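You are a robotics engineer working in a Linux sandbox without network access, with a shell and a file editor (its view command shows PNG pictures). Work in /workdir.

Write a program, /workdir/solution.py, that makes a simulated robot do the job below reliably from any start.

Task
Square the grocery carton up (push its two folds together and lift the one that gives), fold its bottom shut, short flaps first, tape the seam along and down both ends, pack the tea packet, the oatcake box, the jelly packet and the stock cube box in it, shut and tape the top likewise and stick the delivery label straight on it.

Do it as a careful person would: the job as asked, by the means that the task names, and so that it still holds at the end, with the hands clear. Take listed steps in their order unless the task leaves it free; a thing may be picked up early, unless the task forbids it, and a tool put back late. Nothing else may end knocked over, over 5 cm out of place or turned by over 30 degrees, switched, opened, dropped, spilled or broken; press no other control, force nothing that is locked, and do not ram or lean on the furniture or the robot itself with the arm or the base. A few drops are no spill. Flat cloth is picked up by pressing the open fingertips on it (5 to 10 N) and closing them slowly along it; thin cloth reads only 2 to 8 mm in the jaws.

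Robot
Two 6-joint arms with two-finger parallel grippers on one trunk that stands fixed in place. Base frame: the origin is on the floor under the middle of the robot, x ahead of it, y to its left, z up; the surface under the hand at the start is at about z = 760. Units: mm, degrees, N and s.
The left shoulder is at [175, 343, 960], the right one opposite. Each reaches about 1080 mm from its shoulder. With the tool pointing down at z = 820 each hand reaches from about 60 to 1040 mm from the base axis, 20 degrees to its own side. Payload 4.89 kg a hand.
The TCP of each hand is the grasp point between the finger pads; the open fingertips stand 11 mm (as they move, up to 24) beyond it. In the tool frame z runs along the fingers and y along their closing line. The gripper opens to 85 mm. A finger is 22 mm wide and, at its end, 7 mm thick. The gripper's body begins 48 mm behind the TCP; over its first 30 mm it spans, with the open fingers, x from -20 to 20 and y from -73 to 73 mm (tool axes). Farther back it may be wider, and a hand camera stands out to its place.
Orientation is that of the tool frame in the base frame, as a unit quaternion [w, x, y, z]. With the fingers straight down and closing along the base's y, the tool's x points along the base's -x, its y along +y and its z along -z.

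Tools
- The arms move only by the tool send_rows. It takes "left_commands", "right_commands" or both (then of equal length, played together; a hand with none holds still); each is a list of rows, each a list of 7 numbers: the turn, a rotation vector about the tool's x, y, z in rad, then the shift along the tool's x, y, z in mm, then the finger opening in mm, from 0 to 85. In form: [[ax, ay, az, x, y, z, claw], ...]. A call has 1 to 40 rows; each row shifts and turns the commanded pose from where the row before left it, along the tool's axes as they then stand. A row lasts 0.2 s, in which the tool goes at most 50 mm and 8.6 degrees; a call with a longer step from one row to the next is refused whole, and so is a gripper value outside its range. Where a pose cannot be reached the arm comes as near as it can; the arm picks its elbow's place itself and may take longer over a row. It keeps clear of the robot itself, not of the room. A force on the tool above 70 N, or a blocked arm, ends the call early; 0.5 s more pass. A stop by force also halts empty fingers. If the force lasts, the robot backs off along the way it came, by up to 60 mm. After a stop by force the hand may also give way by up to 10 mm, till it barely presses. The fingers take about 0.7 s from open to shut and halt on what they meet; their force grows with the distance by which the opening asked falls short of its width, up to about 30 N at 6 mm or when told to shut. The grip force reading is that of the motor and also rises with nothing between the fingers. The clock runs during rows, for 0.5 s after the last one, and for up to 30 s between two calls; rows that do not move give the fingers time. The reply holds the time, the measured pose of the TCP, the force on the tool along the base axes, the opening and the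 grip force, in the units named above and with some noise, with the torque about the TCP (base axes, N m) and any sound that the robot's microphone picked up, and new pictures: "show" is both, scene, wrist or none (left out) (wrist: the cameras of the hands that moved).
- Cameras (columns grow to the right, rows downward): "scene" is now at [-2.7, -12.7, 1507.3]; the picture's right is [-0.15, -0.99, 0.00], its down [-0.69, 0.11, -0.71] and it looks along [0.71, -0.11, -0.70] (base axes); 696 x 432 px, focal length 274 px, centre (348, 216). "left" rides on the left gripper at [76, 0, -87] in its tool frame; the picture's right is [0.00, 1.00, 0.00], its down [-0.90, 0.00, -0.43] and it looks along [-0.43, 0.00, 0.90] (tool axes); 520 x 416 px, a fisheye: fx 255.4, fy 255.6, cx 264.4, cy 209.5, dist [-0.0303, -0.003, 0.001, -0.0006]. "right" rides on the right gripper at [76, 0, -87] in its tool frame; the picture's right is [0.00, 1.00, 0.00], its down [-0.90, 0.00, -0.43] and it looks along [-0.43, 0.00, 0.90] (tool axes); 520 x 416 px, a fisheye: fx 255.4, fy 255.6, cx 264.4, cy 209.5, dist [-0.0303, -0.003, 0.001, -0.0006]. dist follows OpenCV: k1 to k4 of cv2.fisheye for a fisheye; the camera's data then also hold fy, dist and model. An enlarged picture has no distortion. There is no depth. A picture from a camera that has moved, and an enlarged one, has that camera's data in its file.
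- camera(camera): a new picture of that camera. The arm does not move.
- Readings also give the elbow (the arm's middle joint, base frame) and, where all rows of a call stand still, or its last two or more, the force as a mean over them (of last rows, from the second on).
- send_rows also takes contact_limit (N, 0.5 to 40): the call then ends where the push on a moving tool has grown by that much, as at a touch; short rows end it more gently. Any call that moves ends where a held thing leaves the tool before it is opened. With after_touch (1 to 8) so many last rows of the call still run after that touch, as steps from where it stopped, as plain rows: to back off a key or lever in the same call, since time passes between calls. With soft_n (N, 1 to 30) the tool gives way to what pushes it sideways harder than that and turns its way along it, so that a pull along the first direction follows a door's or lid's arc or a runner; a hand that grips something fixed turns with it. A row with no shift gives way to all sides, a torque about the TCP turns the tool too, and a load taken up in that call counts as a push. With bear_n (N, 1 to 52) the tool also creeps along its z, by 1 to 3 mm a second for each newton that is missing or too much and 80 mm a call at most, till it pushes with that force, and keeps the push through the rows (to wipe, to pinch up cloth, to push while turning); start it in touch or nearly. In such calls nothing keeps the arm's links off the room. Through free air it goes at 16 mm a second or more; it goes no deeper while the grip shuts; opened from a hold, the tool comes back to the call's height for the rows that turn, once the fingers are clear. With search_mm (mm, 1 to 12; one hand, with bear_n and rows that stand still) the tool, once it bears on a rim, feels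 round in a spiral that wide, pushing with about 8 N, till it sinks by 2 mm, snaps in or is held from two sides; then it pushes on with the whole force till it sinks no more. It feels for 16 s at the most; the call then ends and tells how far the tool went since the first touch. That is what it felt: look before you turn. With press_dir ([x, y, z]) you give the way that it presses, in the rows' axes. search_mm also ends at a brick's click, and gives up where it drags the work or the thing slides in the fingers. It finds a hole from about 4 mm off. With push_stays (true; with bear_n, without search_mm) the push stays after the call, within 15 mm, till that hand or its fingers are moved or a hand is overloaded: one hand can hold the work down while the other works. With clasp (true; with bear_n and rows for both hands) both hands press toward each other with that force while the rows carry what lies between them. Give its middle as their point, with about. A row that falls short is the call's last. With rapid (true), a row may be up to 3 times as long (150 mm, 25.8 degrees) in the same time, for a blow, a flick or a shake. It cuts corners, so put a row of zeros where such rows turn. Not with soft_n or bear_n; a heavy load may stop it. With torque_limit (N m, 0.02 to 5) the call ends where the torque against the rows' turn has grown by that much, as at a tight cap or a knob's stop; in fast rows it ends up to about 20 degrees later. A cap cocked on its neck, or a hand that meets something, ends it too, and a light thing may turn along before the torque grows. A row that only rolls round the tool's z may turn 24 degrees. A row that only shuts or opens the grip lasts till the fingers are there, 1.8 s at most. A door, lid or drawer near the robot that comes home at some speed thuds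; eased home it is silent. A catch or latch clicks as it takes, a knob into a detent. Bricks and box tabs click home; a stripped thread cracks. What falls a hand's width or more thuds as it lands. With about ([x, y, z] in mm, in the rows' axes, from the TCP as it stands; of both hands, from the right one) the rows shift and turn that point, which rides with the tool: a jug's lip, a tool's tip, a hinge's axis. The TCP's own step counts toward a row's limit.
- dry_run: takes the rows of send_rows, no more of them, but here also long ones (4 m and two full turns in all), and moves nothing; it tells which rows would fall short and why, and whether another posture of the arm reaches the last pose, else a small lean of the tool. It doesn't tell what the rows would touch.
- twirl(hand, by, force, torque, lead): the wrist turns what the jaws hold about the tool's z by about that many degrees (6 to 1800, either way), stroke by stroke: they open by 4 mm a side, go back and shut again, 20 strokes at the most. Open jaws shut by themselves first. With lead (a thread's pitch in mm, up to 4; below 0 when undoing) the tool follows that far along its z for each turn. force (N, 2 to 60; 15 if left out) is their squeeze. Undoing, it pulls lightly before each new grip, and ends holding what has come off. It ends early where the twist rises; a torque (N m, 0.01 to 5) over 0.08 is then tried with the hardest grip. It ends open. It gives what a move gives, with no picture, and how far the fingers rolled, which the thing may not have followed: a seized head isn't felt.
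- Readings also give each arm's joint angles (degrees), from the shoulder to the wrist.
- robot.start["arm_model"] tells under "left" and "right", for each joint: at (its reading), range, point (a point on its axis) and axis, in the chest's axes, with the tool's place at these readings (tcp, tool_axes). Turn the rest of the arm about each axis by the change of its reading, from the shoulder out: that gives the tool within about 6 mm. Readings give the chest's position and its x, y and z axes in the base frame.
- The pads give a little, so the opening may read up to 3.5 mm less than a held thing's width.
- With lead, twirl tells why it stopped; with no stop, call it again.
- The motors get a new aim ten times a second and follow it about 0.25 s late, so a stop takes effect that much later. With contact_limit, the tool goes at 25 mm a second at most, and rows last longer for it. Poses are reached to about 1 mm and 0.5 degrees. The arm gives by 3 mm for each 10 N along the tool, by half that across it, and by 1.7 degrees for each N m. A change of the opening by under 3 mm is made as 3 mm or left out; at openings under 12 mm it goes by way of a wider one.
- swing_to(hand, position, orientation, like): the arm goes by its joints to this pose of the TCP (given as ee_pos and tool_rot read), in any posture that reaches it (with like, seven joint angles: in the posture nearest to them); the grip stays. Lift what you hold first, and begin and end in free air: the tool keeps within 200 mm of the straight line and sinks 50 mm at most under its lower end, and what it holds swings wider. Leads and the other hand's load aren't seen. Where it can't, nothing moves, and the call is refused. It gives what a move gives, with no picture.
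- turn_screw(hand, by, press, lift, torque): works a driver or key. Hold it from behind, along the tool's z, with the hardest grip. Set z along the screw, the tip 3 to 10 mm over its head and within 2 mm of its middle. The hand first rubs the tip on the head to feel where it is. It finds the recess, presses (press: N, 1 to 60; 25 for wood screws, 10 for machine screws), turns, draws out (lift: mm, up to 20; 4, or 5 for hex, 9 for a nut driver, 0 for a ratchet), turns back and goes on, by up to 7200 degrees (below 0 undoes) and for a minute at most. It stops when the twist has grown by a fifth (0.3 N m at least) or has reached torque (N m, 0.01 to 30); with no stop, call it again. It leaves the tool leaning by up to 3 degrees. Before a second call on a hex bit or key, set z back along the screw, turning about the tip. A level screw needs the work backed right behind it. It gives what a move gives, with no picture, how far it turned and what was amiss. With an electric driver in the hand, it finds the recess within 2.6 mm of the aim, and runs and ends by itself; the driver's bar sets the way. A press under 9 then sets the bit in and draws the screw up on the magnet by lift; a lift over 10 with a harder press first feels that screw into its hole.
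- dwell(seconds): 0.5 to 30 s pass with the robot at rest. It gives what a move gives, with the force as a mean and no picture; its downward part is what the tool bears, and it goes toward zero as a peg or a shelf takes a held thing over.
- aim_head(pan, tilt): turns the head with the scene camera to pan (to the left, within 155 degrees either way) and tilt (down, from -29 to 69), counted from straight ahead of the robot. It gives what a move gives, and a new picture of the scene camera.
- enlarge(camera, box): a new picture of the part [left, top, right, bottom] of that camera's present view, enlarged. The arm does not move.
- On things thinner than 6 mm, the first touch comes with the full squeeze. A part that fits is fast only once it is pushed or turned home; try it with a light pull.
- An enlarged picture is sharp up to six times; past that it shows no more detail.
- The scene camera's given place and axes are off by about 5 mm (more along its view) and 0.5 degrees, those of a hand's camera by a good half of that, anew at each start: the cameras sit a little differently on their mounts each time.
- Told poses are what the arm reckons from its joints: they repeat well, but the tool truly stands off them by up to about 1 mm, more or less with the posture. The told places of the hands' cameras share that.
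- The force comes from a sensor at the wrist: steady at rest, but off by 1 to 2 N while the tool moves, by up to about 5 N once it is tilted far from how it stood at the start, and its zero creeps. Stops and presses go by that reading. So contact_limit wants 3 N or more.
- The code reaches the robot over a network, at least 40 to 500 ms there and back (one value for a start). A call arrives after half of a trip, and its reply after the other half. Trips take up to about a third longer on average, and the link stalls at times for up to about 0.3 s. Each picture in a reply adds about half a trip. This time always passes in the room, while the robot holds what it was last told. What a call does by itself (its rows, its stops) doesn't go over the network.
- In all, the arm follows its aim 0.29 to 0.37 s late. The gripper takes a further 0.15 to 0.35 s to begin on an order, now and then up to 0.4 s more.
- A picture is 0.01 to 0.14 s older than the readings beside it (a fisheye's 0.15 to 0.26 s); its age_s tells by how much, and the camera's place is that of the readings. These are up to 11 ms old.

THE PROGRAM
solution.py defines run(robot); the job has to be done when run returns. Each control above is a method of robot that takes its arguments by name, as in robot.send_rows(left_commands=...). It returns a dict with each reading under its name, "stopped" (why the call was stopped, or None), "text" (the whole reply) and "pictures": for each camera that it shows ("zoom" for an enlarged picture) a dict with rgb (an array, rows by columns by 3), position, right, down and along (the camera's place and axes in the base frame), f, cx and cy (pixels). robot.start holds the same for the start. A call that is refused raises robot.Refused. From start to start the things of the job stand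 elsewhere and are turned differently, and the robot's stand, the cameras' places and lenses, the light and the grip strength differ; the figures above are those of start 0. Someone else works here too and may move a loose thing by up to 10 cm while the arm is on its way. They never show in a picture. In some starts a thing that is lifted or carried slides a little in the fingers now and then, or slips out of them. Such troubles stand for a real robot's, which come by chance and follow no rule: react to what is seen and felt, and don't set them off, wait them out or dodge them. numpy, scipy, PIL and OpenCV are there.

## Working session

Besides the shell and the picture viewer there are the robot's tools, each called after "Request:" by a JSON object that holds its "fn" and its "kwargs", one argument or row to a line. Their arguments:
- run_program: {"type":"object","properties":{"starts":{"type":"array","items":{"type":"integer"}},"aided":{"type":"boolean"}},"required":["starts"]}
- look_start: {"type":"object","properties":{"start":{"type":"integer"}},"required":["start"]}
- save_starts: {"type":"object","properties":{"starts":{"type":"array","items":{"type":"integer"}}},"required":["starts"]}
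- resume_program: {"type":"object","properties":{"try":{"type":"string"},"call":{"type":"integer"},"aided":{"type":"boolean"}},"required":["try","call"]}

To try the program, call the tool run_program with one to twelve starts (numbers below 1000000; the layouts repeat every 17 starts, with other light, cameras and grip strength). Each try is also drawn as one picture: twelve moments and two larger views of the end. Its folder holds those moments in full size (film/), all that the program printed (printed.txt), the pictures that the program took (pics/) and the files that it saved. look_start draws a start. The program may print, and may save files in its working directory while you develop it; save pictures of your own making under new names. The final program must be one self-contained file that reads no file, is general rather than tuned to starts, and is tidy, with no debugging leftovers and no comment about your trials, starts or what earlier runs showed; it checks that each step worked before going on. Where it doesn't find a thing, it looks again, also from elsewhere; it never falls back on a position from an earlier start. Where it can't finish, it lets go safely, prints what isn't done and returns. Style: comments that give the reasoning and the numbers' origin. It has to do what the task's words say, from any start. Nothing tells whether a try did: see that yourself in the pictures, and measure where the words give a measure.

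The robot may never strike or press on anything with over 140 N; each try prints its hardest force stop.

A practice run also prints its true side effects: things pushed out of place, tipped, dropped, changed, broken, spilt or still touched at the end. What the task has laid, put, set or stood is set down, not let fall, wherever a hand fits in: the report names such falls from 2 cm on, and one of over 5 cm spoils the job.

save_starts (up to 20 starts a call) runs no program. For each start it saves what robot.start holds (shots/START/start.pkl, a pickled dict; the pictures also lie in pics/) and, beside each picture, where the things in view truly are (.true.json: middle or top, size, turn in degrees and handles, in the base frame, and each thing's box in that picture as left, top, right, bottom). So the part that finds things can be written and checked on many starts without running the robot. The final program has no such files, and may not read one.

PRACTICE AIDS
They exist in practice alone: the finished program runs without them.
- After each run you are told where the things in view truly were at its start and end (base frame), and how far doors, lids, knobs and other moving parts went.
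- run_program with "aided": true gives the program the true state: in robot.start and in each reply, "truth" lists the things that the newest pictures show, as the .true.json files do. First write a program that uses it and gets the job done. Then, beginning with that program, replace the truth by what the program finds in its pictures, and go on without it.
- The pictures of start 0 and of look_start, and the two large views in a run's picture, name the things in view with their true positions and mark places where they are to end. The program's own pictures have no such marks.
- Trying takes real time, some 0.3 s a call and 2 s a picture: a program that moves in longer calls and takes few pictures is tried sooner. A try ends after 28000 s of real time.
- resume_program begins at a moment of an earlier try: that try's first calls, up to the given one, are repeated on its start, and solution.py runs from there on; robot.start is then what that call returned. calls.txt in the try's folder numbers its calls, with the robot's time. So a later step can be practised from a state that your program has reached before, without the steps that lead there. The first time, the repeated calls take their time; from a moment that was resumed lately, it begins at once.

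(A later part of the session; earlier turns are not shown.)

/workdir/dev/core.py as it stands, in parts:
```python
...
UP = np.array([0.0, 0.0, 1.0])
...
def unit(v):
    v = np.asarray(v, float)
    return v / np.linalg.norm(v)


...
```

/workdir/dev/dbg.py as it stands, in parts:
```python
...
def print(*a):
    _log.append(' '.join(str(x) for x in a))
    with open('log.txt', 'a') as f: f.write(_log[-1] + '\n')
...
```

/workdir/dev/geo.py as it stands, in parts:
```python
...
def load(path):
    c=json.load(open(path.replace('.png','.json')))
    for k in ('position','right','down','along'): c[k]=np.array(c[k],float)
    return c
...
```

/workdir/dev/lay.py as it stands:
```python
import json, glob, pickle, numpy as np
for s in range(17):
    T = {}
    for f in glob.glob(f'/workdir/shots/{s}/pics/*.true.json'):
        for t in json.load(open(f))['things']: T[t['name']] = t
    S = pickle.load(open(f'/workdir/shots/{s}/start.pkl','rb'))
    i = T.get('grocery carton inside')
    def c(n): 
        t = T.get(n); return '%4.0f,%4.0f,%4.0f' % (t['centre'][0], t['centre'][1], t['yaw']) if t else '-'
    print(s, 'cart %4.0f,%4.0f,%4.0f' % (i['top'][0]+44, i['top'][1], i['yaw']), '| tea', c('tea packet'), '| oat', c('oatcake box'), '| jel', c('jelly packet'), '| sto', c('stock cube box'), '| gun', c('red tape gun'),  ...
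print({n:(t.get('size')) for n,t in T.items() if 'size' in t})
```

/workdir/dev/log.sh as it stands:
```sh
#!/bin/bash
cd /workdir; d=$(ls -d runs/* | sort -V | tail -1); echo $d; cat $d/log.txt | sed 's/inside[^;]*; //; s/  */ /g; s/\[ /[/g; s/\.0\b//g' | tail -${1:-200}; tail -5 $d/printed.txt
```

View /tmp/m.png

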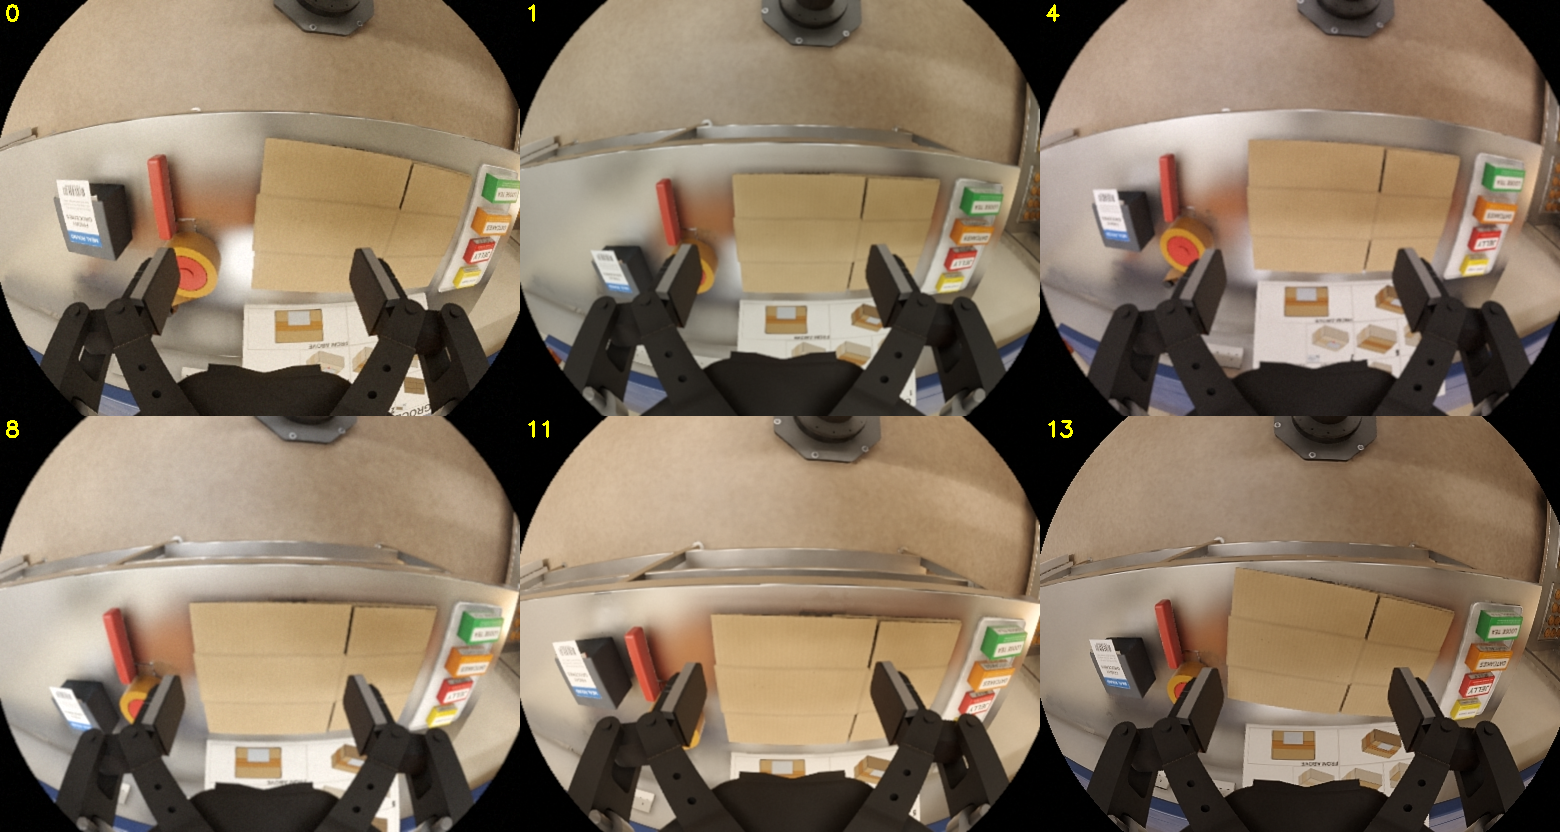

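```bash
cd /workdir; cat dev/geo.py; cat > dev/ortho.py <<'EOF'
import pickle, cv2, numpy as np, sys
def project(pic, P):
    d = (P - np.array(pic['position'])) @ np.column_stack([pic['right'], pic['down'], pic['along']])
    if 'dist' not in pic or pic['dist'] is None:
        return np.stack([pic['cx'] + pic['f'] * d[..., 0] / d[..., 2], pic['cy'] + pic['f'] * d[..., 1] / d[..., 2]], -1)
    r = np.hypot(d[..., 0], d[..., 1]) + 1e-9; th = np.arctan2(r, d[..., 2]); k = pic['dist']
    s = th * (1 + k[0] * th**2 + k[1] * th**4 + k[2] * th**6 + k[3] * th**8) / r
    return np.stack([pic['cx'] + pic['f'] * s * d[..., 0], pic['cy'] + pic['fy'] * s * d[..., 1]], -1)
def ortho(pic, z, x0, x1, y0, y1, res=1.0):
    X, Y = np.meshgrid(np.arange(x1, x0, -res), np.arange(y1, y0, -res), indexing='ij')
    uv = project(pic, np.stack([X, Y, np.full_like(X, z)], -1)).astype(np.float32)
    return cv2.remap(pic['rgb'], uv[..., 0], uv[..., 1], cv2.INTER_LINEAR)
if __name__ == '__main__':
    ims = []
    for s in (0, 1, 4, 8, 11, 13):
        S = pickle.load(open(f'/workdir/shots/{s}/start.pkl', 'rb')); p = S['pictures']['right']
        if s == 0: print({k: v for k, v in p.items() if k != 'rgb'})
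        im = ortho(p, 760., 480., 1080., -650., 450., 1.5)[:, :, ::-1].copy()
        for x in range(500, 1080, 50): r = int((1080 - x) / 1.5); cv2.line(im, (0, r), (20, r), (0, 255, 255)); cv2.line(im, (400, r), (410, r), (0, 255, 255)); cv2.putText(im, str(x), (22, r + 4), 0, 0.35, (0, 255, 255))
        for y in range(-600, 450, 100): c = int((450 - y) / 1.5); cv2.line(im, (c, 0), (c, 400), (255, 255, 0)); cv2.putText(im, str(y), (c + 2, 395), 0, 0.35, (0, 255, 255))
        cv2.putText(im, str(s), (80, 20), 0, 0.7, (0, 255, 255), 2); ims.append(im)
    cv2.imwrite('/tmp/m.png', np.vstack([np.hstack(ims[i:i + 2]) for i in (0, 2, 4)]))
EOF
python3 dev/ortho.py
```

```text
import json, math, numpy as np
def load(path):
    c=json.load(open(path.replace('.png','.json')))
    for k in ('position','right','down','along'): c[k]=np.array(c[k],float)
    return c
def ray(c,u,v):
    x=(u-c['cx'])/c['f']; y=(v-c['cy'])/c.get('fy',c['f'])
    if c.get('model')=='fisheye':
        r=math.hypot(x,y); th=r; k=c['dist']
        for _ in range(10): th=r/(1+k[0]*th**2+k[1]*th**4+k[2]*th**6+k[3]*th**8)
        s=math.sin(th)/max(r,1e-9); d=np.array([x*s,y*s,math.cos(th)])
    else: d=np.array([x,y,1.]); d/=np.linalg.norm(d)
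    return c['right']*d[0]+c['down']*d[1]+c['along']*d[2]
def onz(c,u,v,z):
    d=ray(c,u,v); return c['position']+d*(z-c['position'][2])/d[2]
def tri(obs):
    A=np.zeros((3,3)); b=np.zeros(3); L=[]
    for c,u,v in obs:
        d=ray(c,u,v); M=np.eye(3)-np.outer(d,d); A+=M; b+=M@c['position']; L.append((M,c['position']))
    P=np.linalg.solve(A,b)
    return P.round(1),[round(float(np.linalg.norm(M@(P-p))),1) for M,p in L]
{'position': array([ 527.3, -258.3, 1125.5]), 'right': array([7.e-04, 1.e+00, 7.e-04]), 'down': array([ 0.9031, -0.001 ,  0.4294]), 'along': array([ 4.294e-01,  3.000e-04, -9.031e-01]), 'f': 255.4, 'cx': 264.4, 'cy': 209.5, 'fy': 255.6, 'dist': array([-0.0303, -0.003 ,  0.001 , -0.0006]), 'model': 'fisheye', 'age_s': 0.184}
```

View /tmp/m.png

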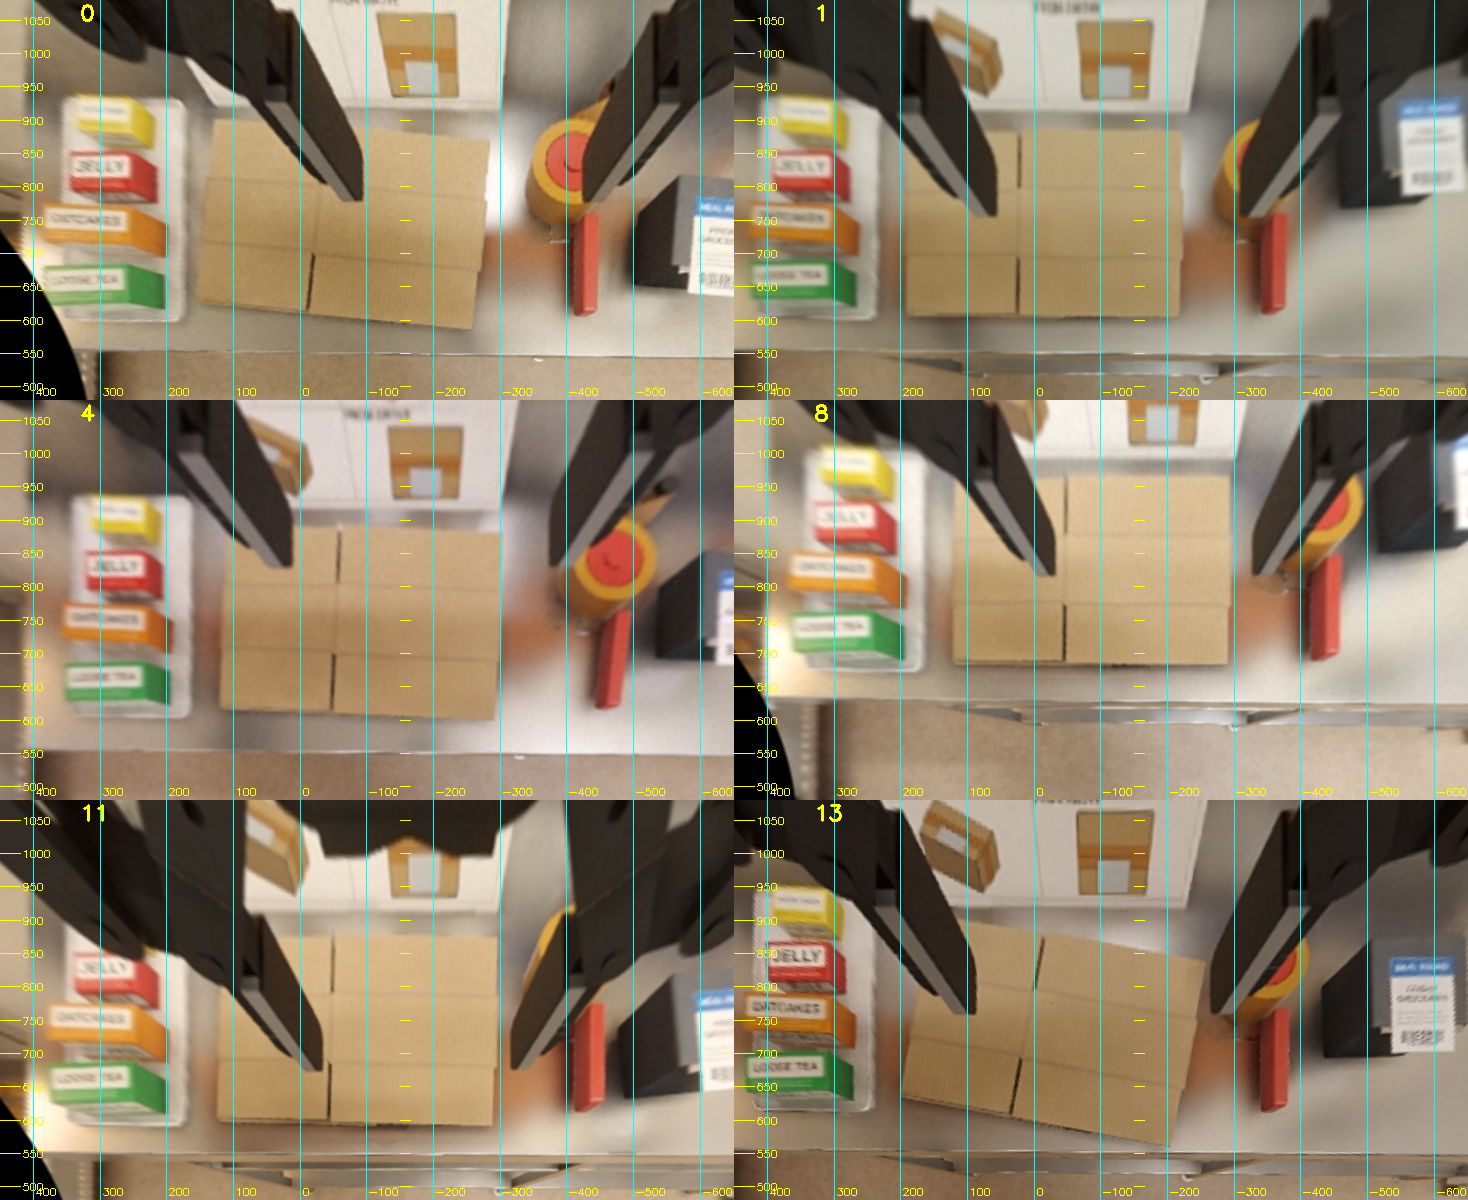

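```bash
cd /workdir
for r in 011 013 017 027; do echo == $r; cat runs/${r}_start0/log.txt | sed 's/inside[^;]*; //; s/  */ /g; s/\[ /[/g; s/\.0\b//g; s/ a[0-9.]* F/ F/g' | grep -v '^ truth' | cut -c1-200 | head -32; done; python3 - <<'EOF'
import json,glob
for s in range(17):
    z=set()
    for f in glob.glob(f'/workdir/shots/{s}/pics/*.true.json'):
        for t in json.load(open(f))['things']:
            if t['name'] in('label feeder','tea packet'): z.add(tuple(t['foot_top_z']))
    print(s,sorted(z),end='; ')
EOF
```

```text
== 011
0 low corner z 759.689529940505 [-0.6 0.1 1.3]
7 low corner z 759.7033398663089 [0. -0.3 1.3]
15 low corner z 759.5482125988196 [-0.4 -0.2 1.8]
25 low corner z 759.6811388327427 [-0.7 0. 2.1]
35 low corner z 762.4256353127173 [-1. 0.5 2.7]
 t=26 | l [758.7 100.2 800.5] e[-0.3 -0.3 -0.2] F[0.2 -0.1 0.3] w50.4 | r [712. -298.8 974.4] e[-0.1 -1.3 1. ] F[-0.5 0. 1.8] w50.4
land t=27 | l [759.5 100.4 789.6] e[0. 0. 0.] F[0.2 0.2 1.1] w50.4 | r [712.3 -298.7 974. ] e[0.2 -1.2 0.6] F[-0.4 0.3 1.6] w50.4 STOP stopped in row 6 (left hand): the force on the tool changed 
drag t=30 | l [742.6 88.1 799.3] e[-0.5 0.1 -0.3] F[0.4 0.2 0.1] w50.4 | r [712.4 -298.7 974. ] e[0.3 -1.2 0.6] F[-0.3 0.1 1.7] w50.4
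[738.1 4.1 0. ] [-0.1 -1. 0. ]
 t=32 | l [749.6 142.1 782. ] e[-0.6 0. 0.1] F[0. 0.4 0.6] w50.4 | r [704.6 -308.3 784.2] e[-1.1 0.6 0.8] F[-0.9 -0.1 2.2] w50.4
push t=34 | l [749.8 143.6 781.8] e[-0.4 1.5 -0.1] F[0.3 1.3 -0.2] w50.4 | r [706.3 -296.2 784. ] e[0. 0. 0.] F[-0.8 -1. 1.6] w50.4 STOP stopped in row 9 (right hand): the force on the tool changed
u0 283.2484030099331
pre t=35 | l [750.4 146.6 781.8] e[0.2 4.5 -0.1] F[1.1 9.1 0.6] w50.4 | r [707.9 -292.5 784.3] e[0.4 -4.2 0.9] F[-1.2 -9.7 1.6] w50.4
6 t=36 | l [750.6 145.9 781.9] e[0.5 4.8 0. ] F[0.9 9.2 0.3] w50.4 | r [707.4 -292.2 797.7] e[-0.1 -3.9 0.9] F[-1.2 -9. 1. ] w50.4
10 t=38 | l [750.3 144.2 781.9] e[0.3 4.7 0. ] F[1.5 10. 0.4] w50.4 | r [707.8 -291.6 811. ] e[0.3 -3.3 1. ] F[-1.4 -10. 1.7] w50.4
20 t=40 | l [749.6 136.6 781.7] e[0.3 4.8 -0.2] F[0.9 10. 0.8] w50.4 | r [707.6 -294.6 839.6] e[0.3 -3.7 1. ] F[-1.3 -8.9 2. ] w50.4
40 t=42 | l [746.4 106.5 781.9] e[-0.4 3. -0.4] F[1.1 5.3 1.1] w50.4 | r [707.5 -295.9 891.1] e[0.5 -1.6 1.3] F[-0.8 -3.4 1.9] w50.4
70 t=44 | l [742.3 58.5 783.3] e[-0.5 1.5 -0. ] F[1.1 1.7 1.2] w50.4 | r [709.2 -273.8 940.8] e[0.3 -1.3 0.6] F[-0.4 -2.3 2. ] w50.4
100 t=47 | l [742.9 61.6 783.1] e[-0.1 1.8 -0.2] F[0.8 1.5 4.2] w50.4 | r [716.5 -186.1 948.3] e[-0.1 -0.9 0.4] F[-0.5 -1.3 1.9] w50.4
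70 t=51 | l [742.5 58.3 783.1] e[-0.3 1.3 -0.2] F[1.1 0.8 3.8] w50.4 | r [708.8 -273. 940.7] e[-0.1 -0.5 0.5] F[-0.3 -0.5 1.7] w50.4
40 t=53 | l [746.4 104.9 782.5] e[-0.4 1.4 0.2] F[-0.4 0.3 1.9] w50.4 | r [707.2 -295. 890.2] e[0.2 -0.7 0.4] F[-0.8 -0.6 2. ] w50.4
25 t=55 | l [749.2 128.2 781.8] e[0.4 1.7 -0.2] F[1.1 2.1 1. ] w50.4 | r [707.7 -293.9 853.8] e[0.5 -1.3 1.5] F[-0.8 -3.8 3.7] w50.4
away t=56 | l [748.2 126.6 931.7] e[-0.6 0.1 -0.3] F[0.4 0.7 -0.2] w50.4 | r [706.4 -307.9 852.8] e[0.6 -0.4 0.5] F[-0.4 0.1 1.6] w50.4
CHECKPOINT a 39
== 013
 t=53 | l [742.9 61.6 783.1] e[0. 0. 0.] F[0. 1.4 4.9] w50.4 | r [704.2 -329.3 906.6] e[0.4 -0.3 -0.3] F[-0.7 -0.2 1.7] w50.4
lying [732.1 -82.9 0. ] -95 50.7
 t=56 | l [742.9 61.6 783.1] e[0. 0. 0.] F[-0.1 1.2 4.9] w50.4 | r [700.9 -364.1 897.1] e[0.1 -0.2 0.2] F[-0.7 1. 1.1] w50.4
lying [733.1 -80.9 0. ] -95 34.6
 t=57 | l [744.3 80. 932.5] e[-0.3 -1.5 -0.6] F[0.5 1.5 1.6] w50.4 | r [701. -363.8 897.1] e[0.2 0.1 0.2] F[-0.2 -0.2 1.9] w50.4
lying [733.1 -80.9 0. ] -95 34.6
 t=61 | l [593.8 -89.6 792. ] e[-0.3 -0.8 -1.7] F[0.2 -2. 1.2] w50.4 | r [708.5 -360.5 861.1] e[-0.1 0.2 0.4] F[-0.2 -0.4 0.6] w50.4
land t=63 | l [593.9 -89.9 785.2] e[0. 0. 0.] F[0.9 -2.2 3. ] w50.4 | r [708.5 -360.5 861. ] e[-0.1 0.2 0.3] F[0.2 -0.2 0.5] w50.4 STOP stopped in row 7 (left hand): the force on the tool changed 
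763.4610775806639
pin t=64 | l [593.9 -89.5 784.7] e[-0.2 -0.7 4.5] F[-2.3 -2.4 11.8] w50.7 | r [708.3 -360.5 861.2] e[-0.3 0.2 0.5] F[-0.1 -0.1 0.3] w50.4
90 t=69 | l [594. -89.5 784.7] e[-0.1 -0.7 4.5] F[-1.8 -2.6 11.7] w50.7 | r [721. -215.7 935.5] e[-0.4 -0.9 1.3] F[0.7 -1.5 0.2] w50.4
lying [733.1 -80.9 0. ] -95 89.8
CHECKPOINT b 43
top90 t=71 | l [594. -89.4 784.7] e[-0.1 -0.6 4.5] F[-2.1 -2.2 11.6] w50.7 | r [720.9 -215.9 935.5] e[-0.5 -1.1 1.3] F[0.2 -1.4 -0.2] w50.4
lying [733.1 -80.9 0. ] -95 89.7
back t=78 | r [708.7 -362. 844. ] e[0.2 0.5 -0. ] F[0.4 -0.4 0.4] w50.4
lying [733.1 -80.9 0. ] -95 34.8
top105 t=83 | l [594. -89.2 784.6] e[-0.1 -0.4 4.4] F[0.7 -4.3 12.5] w50.7 | r [724.4 -176.2 931.8] e[-0.4 -0.1 1.8] F[-0.1 -1.8 0.2] w50.4
lying [733.1 -80.9 0. ] -95 104.7
back t=89 | r [710.3 -337.6 880.4] e[-0.4 -0. 0.2] F[-0.1 -0.2 0.8] w50.4
lying [733.1 -80.9 0. ] -95 43.1
top120 t=94 | l [594. -89.1 784.6] e[-0.1 -0.3 4.4] F[0.4 -4.2 12.1] w50.7 | r [728. -139.6 918.4] e[0. 0.1 2.5] F[-0.4 -1.1 1.3] w50.4
lying [733.1 -80.9 0. ] -95 119.6
back t=99 | r [713.3 -304.3 909.3] e[-0.3 -0.2 0.9] F[0. -0.2 0.6] w50.4
lying [733.1 -80.9 0. ] -95 57.900000000000006
top130 t=104 | l [594. -89.1 784.6] e[-0.1 -0.3 4.4] F[0. -3.8 12.4] w50.7 | r [729.8 -118.1 903.7] e[-0.1 -0.1 2.3] F[0. -1.2 0.9] w50.4
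lying [733.1 -80.9 0. ] -95 129.4
back t=108 | r [715.3 -278.3 922.8] e[-0.6 -0.3 1. ] F[0. -0.1 0.6] w50.4
lying [733.1 -80.9 0. ] -95 67.9
top140 t=114 | l [594.8 -87.5 784.5] e[0.7 1.3 4.3] F[1.8 0.8 12.3] w50.7 | r [731.8 -102.2 892.9] e[0.3 -3.1 9.6] F[-2.6 -12.1 17.7] w50.7
lying [734.2 -76.1 0. ] -94 135
back t=116 | r [729. -121. 905.6] e[0. 0. 0.] F[0.2 0. 1.3] w49.6 STOP stopped in row 3 (right hand): the held thing left the tool;
== 017
 t=123 | l [594.8 -87.2 784.9] e[0.7 1.6 4.7] F[0.1 -2. 3.8] w50.4 | r [718.7 -304.1 904.4] e[0.5 0.4 -0.7] F[-0.3 0.1 0.5] w49.6
 t=124 | l [515. -81.9 823.4] e[0.7 1.3 3.2] F[0.6 -2.2 1.3] w50.4 | r [715.4 -344.4 984. ] e[-0. 0. -1.1] F[0.5 -0.4 -0.2] w49.6
-0.9999999999999999
before t=129 | l [539.9 45.1 876.5] e[-0.2 1.7 3.9] F[-0.7 -3.7 2.8] w50.4 | r [523.5 -203.3 887.1] e[0.4 -3.8 15. ] F[-1.2 -1.5 -0.2] w49.6
in t=131 | l [619.5 40.1 877. ] e[-0.4 2.3 4.4] F[-1.3 -4. 2.5] w50.4 | r [602.5 -208.7 876.9] e[-0.4 -3.6 4.8] F[-1.4 -2.3 0.3] w49.6
shut t=134 | l [619.4 38.5 877.4] e[-0.5 0.7 4.8] F[-0.6 -8.9 2.6] w3.6 | r [603. -207. 877.4] e[0.1 -1.9 5.3] F[-1. 3.1 0.2] w3.6
CHECKPOINT a 72
[[-0. 1. 0.]
 [-1. -0. 0.]
 [-0. 0. -1.]]
lifted t=136 | l [619.3 38.6 906.4] e[-0.6 0.8 3.8] F[-1.1 -7.7 1.8] w3.6 | r [605.7 -206.6 907. ] e[2.8 -1.5 4.9] F[-1. 2.3 -0.7] w3.6
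square t=137 | l [619.5 42.6 936.7] e[-0.6 1.1 4.1] F[-1.1 -6.2 1.4] w3.6 | r [610.3 -203.2 937.3] e[7.2 -1.8 4.7] F[-1.2 0.9 -0.6] w3.6
turned t=141 | l [742.4 43.8 1068.7] e[-2.6 2. 6.7] F[-0.8 -3.7 -1.2] w3.6 | r [766. -200.2 1050.7] e[21. 1.6 -11.3] F[0.4 3.4 1. ] w3.6
 t=142 | l [743.1 44.4 1033.4] e[-1.9 2.6 6.4] F[0.5 -3.5 0.6] w3.6 | r [761.9 -200.6 1017.3] e[16.9 1.2 -9.7] F[0. 5. 6.6] w3.6
down t=143 | l [742.6 44.4 1031.7] e[0. 0. 0.] F[0.2 -2.9 -1.2] w3.6 | r [762.3 -200.3 1018. ] e[0. 0. 0.] F[-0.2 3.1 0.4] w3.6 STOP stopped in row 3 (right hand): the force on the tool changed
[727.5 -78. 902.8]
CHECKPOINT b 80
open t=145 | l [753. 44.1 1025.7] e[0.5 0.3 0.9] F[-0.2 0.2 -0.3] w50.4 | r [753. -201.3 1024. ] e[0.5 -1.6 -0.8] F[0.1 -0.7 0.6] w50.7
up t=146 | l [752.8 44. 1106.4] e[0.3 0.2 1.6] F[-0.1 0.5 0. ] w50.4 | r [752.4 -200. 1104.2] e[-0.1 -0.3 -0.6] F[0. -0.1 0.8] w50.4
{'grocery carton': {'name': 'grocery carton', 'centre': [642, -74, 896], 'size': [240, 101, 4], 'yaw': -88, 'tilt': 90, 'foot_top_z': [846, 947]}, 'tea packet': {'name': 'tea packet', 'centre': [640, 
CHECKPOINT c 85
== 027
gun in hand: delta 8.2 handle [-52.4 0. -0.9]
 t=248 | l [722.5 7.6 967.4] e[1. -0.5 9.3] F[0.9 2.2 21.9] w67.6 | r [753.9 -385.9 968.8] e[0.2 0.7 0.3] F[-1.7 -1.5 -3.6] w22
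press t=250 | l [722.2 7.6 967.4] e[0.7 -0.5 9.3] F[0.1 2.7 22. ] w67.6 | r [752.4 -377. 969. ] e[0.1 -3.3 0.5] F[-0.8 -9.7 -2.4] w22
[-0.58, 0.15, 0.16]
up t=252 | l [722.3 7.6 967.4] e[0.8 -0.5 9.3] F[0.1 2.7 22.2] w67.6 | r [752.5 -375.5 993.1] e[0.2 -1.8 -0.4] F[-0.8 -8.8 -4. ] w22
[-0.85, 0.16, 0.1]
up t=254 | l [722.3 7.8 967.4] e[0.8 -0.3 9.3] F[-0.2 3.2 22.2] w67.6 | r [752.4 -375.6 1023.7] e[0.1 -1.9 -0.1] F[-0.8 -7.8 -4.1] w22
[-0.74, 0.13, 0.09]
corner t=258 | l [722.3 7.6 967.4] e[0.8 -0.5 9.3] F[-0.4 3.1 22.1] w67.6 | r [749.2 -347.6 1079. ] e[-0.4 -0. 0. ] F[-1.3 -1.9 -3.9] w22
[-0.02, 0.1, 0.18]
corner t=262 | l [722.3 7.6 967.4] e[0.8 -0.5 9.3] F[0.5 2.4 21.8] w67.6 | r [743.6 -301.3 1119.3] e[-1.2 0.4 0.3] F[-1.3 -2. -3.5] w22
[0.05, 0.14, 0.2]
corner t=267 | l [722.2 7.6 967.4] e[0.7 -0.5 9.3] F[0. 2.1 22. ] w67.6 | r [737.7 -244.6 1142.7] e[-1.2 1.1 -0. ] F[-1.2 -2.1 -3.8] w22
[0.15, 0.12, 0.22]
in t=268 | l [722.3 7.6 967.4] e[0.8 -0.5 9.3] F[0.5 2. 22.4] w67.6 | r [735.5 -229.4 1142.6] e[-1.7 0.3 -0.1] F[-1. -2.4 -3.8] w22
[0.17, 0.1, 0.28]
press t=269 | l [722.2 7.6 967.4] e[0.7 -0.5 9.3] F[0.2 2.3 22.1] w67.6 | r [735.6 -228.8 1139.8] e[-1.6 0.9 1.6] F[-1. -2.4 0.9] w22
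[0.32, 0.15, 0.23]
top90 t=270 | l [722.2 7.5 967.4] e[0.7 -0.6 9.3] F[0.4 2. 21.6] w67.6 | r [734.3 -210.6 1139.5] e[-1. 1.2 1.3] F[-1.1 -2.5 3.7] w22
[0.34, 0.19, 0.17]
top60 t=272 | l [722.2 7.5 967.4] e[0.7 -0.6 9.3] F[0.7 1.8 21.3] w67.6 | r [730.4 -181.2 1139.4] e[-1.8 0.8 1.2] F[-1.1 -3.2 5. ] w22
[0.37, 0.2, 0.25]
top10 t=274 | l [722.2 7.5 967.4] e[0.7 -0.6 9.3] F[0.8 1.8 21.5] w67.6 | r [725.3 -131.6 1139.4] e[-1.7 0.7 1.2] F[-0.9 -2.8 6.1] w22
[0.39, 0.26, 0.19]
CHECKPOINT a 171
0 [(760.0, 835.0), (764.0, 804.0)]; 1 [(764.0, 804.0)]; 2 [(764.0, 804.0)]; 3 [(760.0, 835.0), (764.0, 804.0)]; 4 [(764.0, 804.0)]; 5 [(764.0, 804.0)]; 6 [(764.0, 804.0)]; 7 [(764.0, 804.0)]; 8 [(764.0, 804.0)]; 9 [(764.0, 804.0)]; 10 [(764.0, 804.0)]; 11 [(764.0, 804.0)]; 12 [(760.0, 835.0), (764.0, 804.0)]; 13 [(764.0, 804.0)]; 14 [(760.0, 835.0), (764.0, 804.0)]; 15 [(764.0, 804.0)]; 16 [(764.0, 804.0)]; 
```

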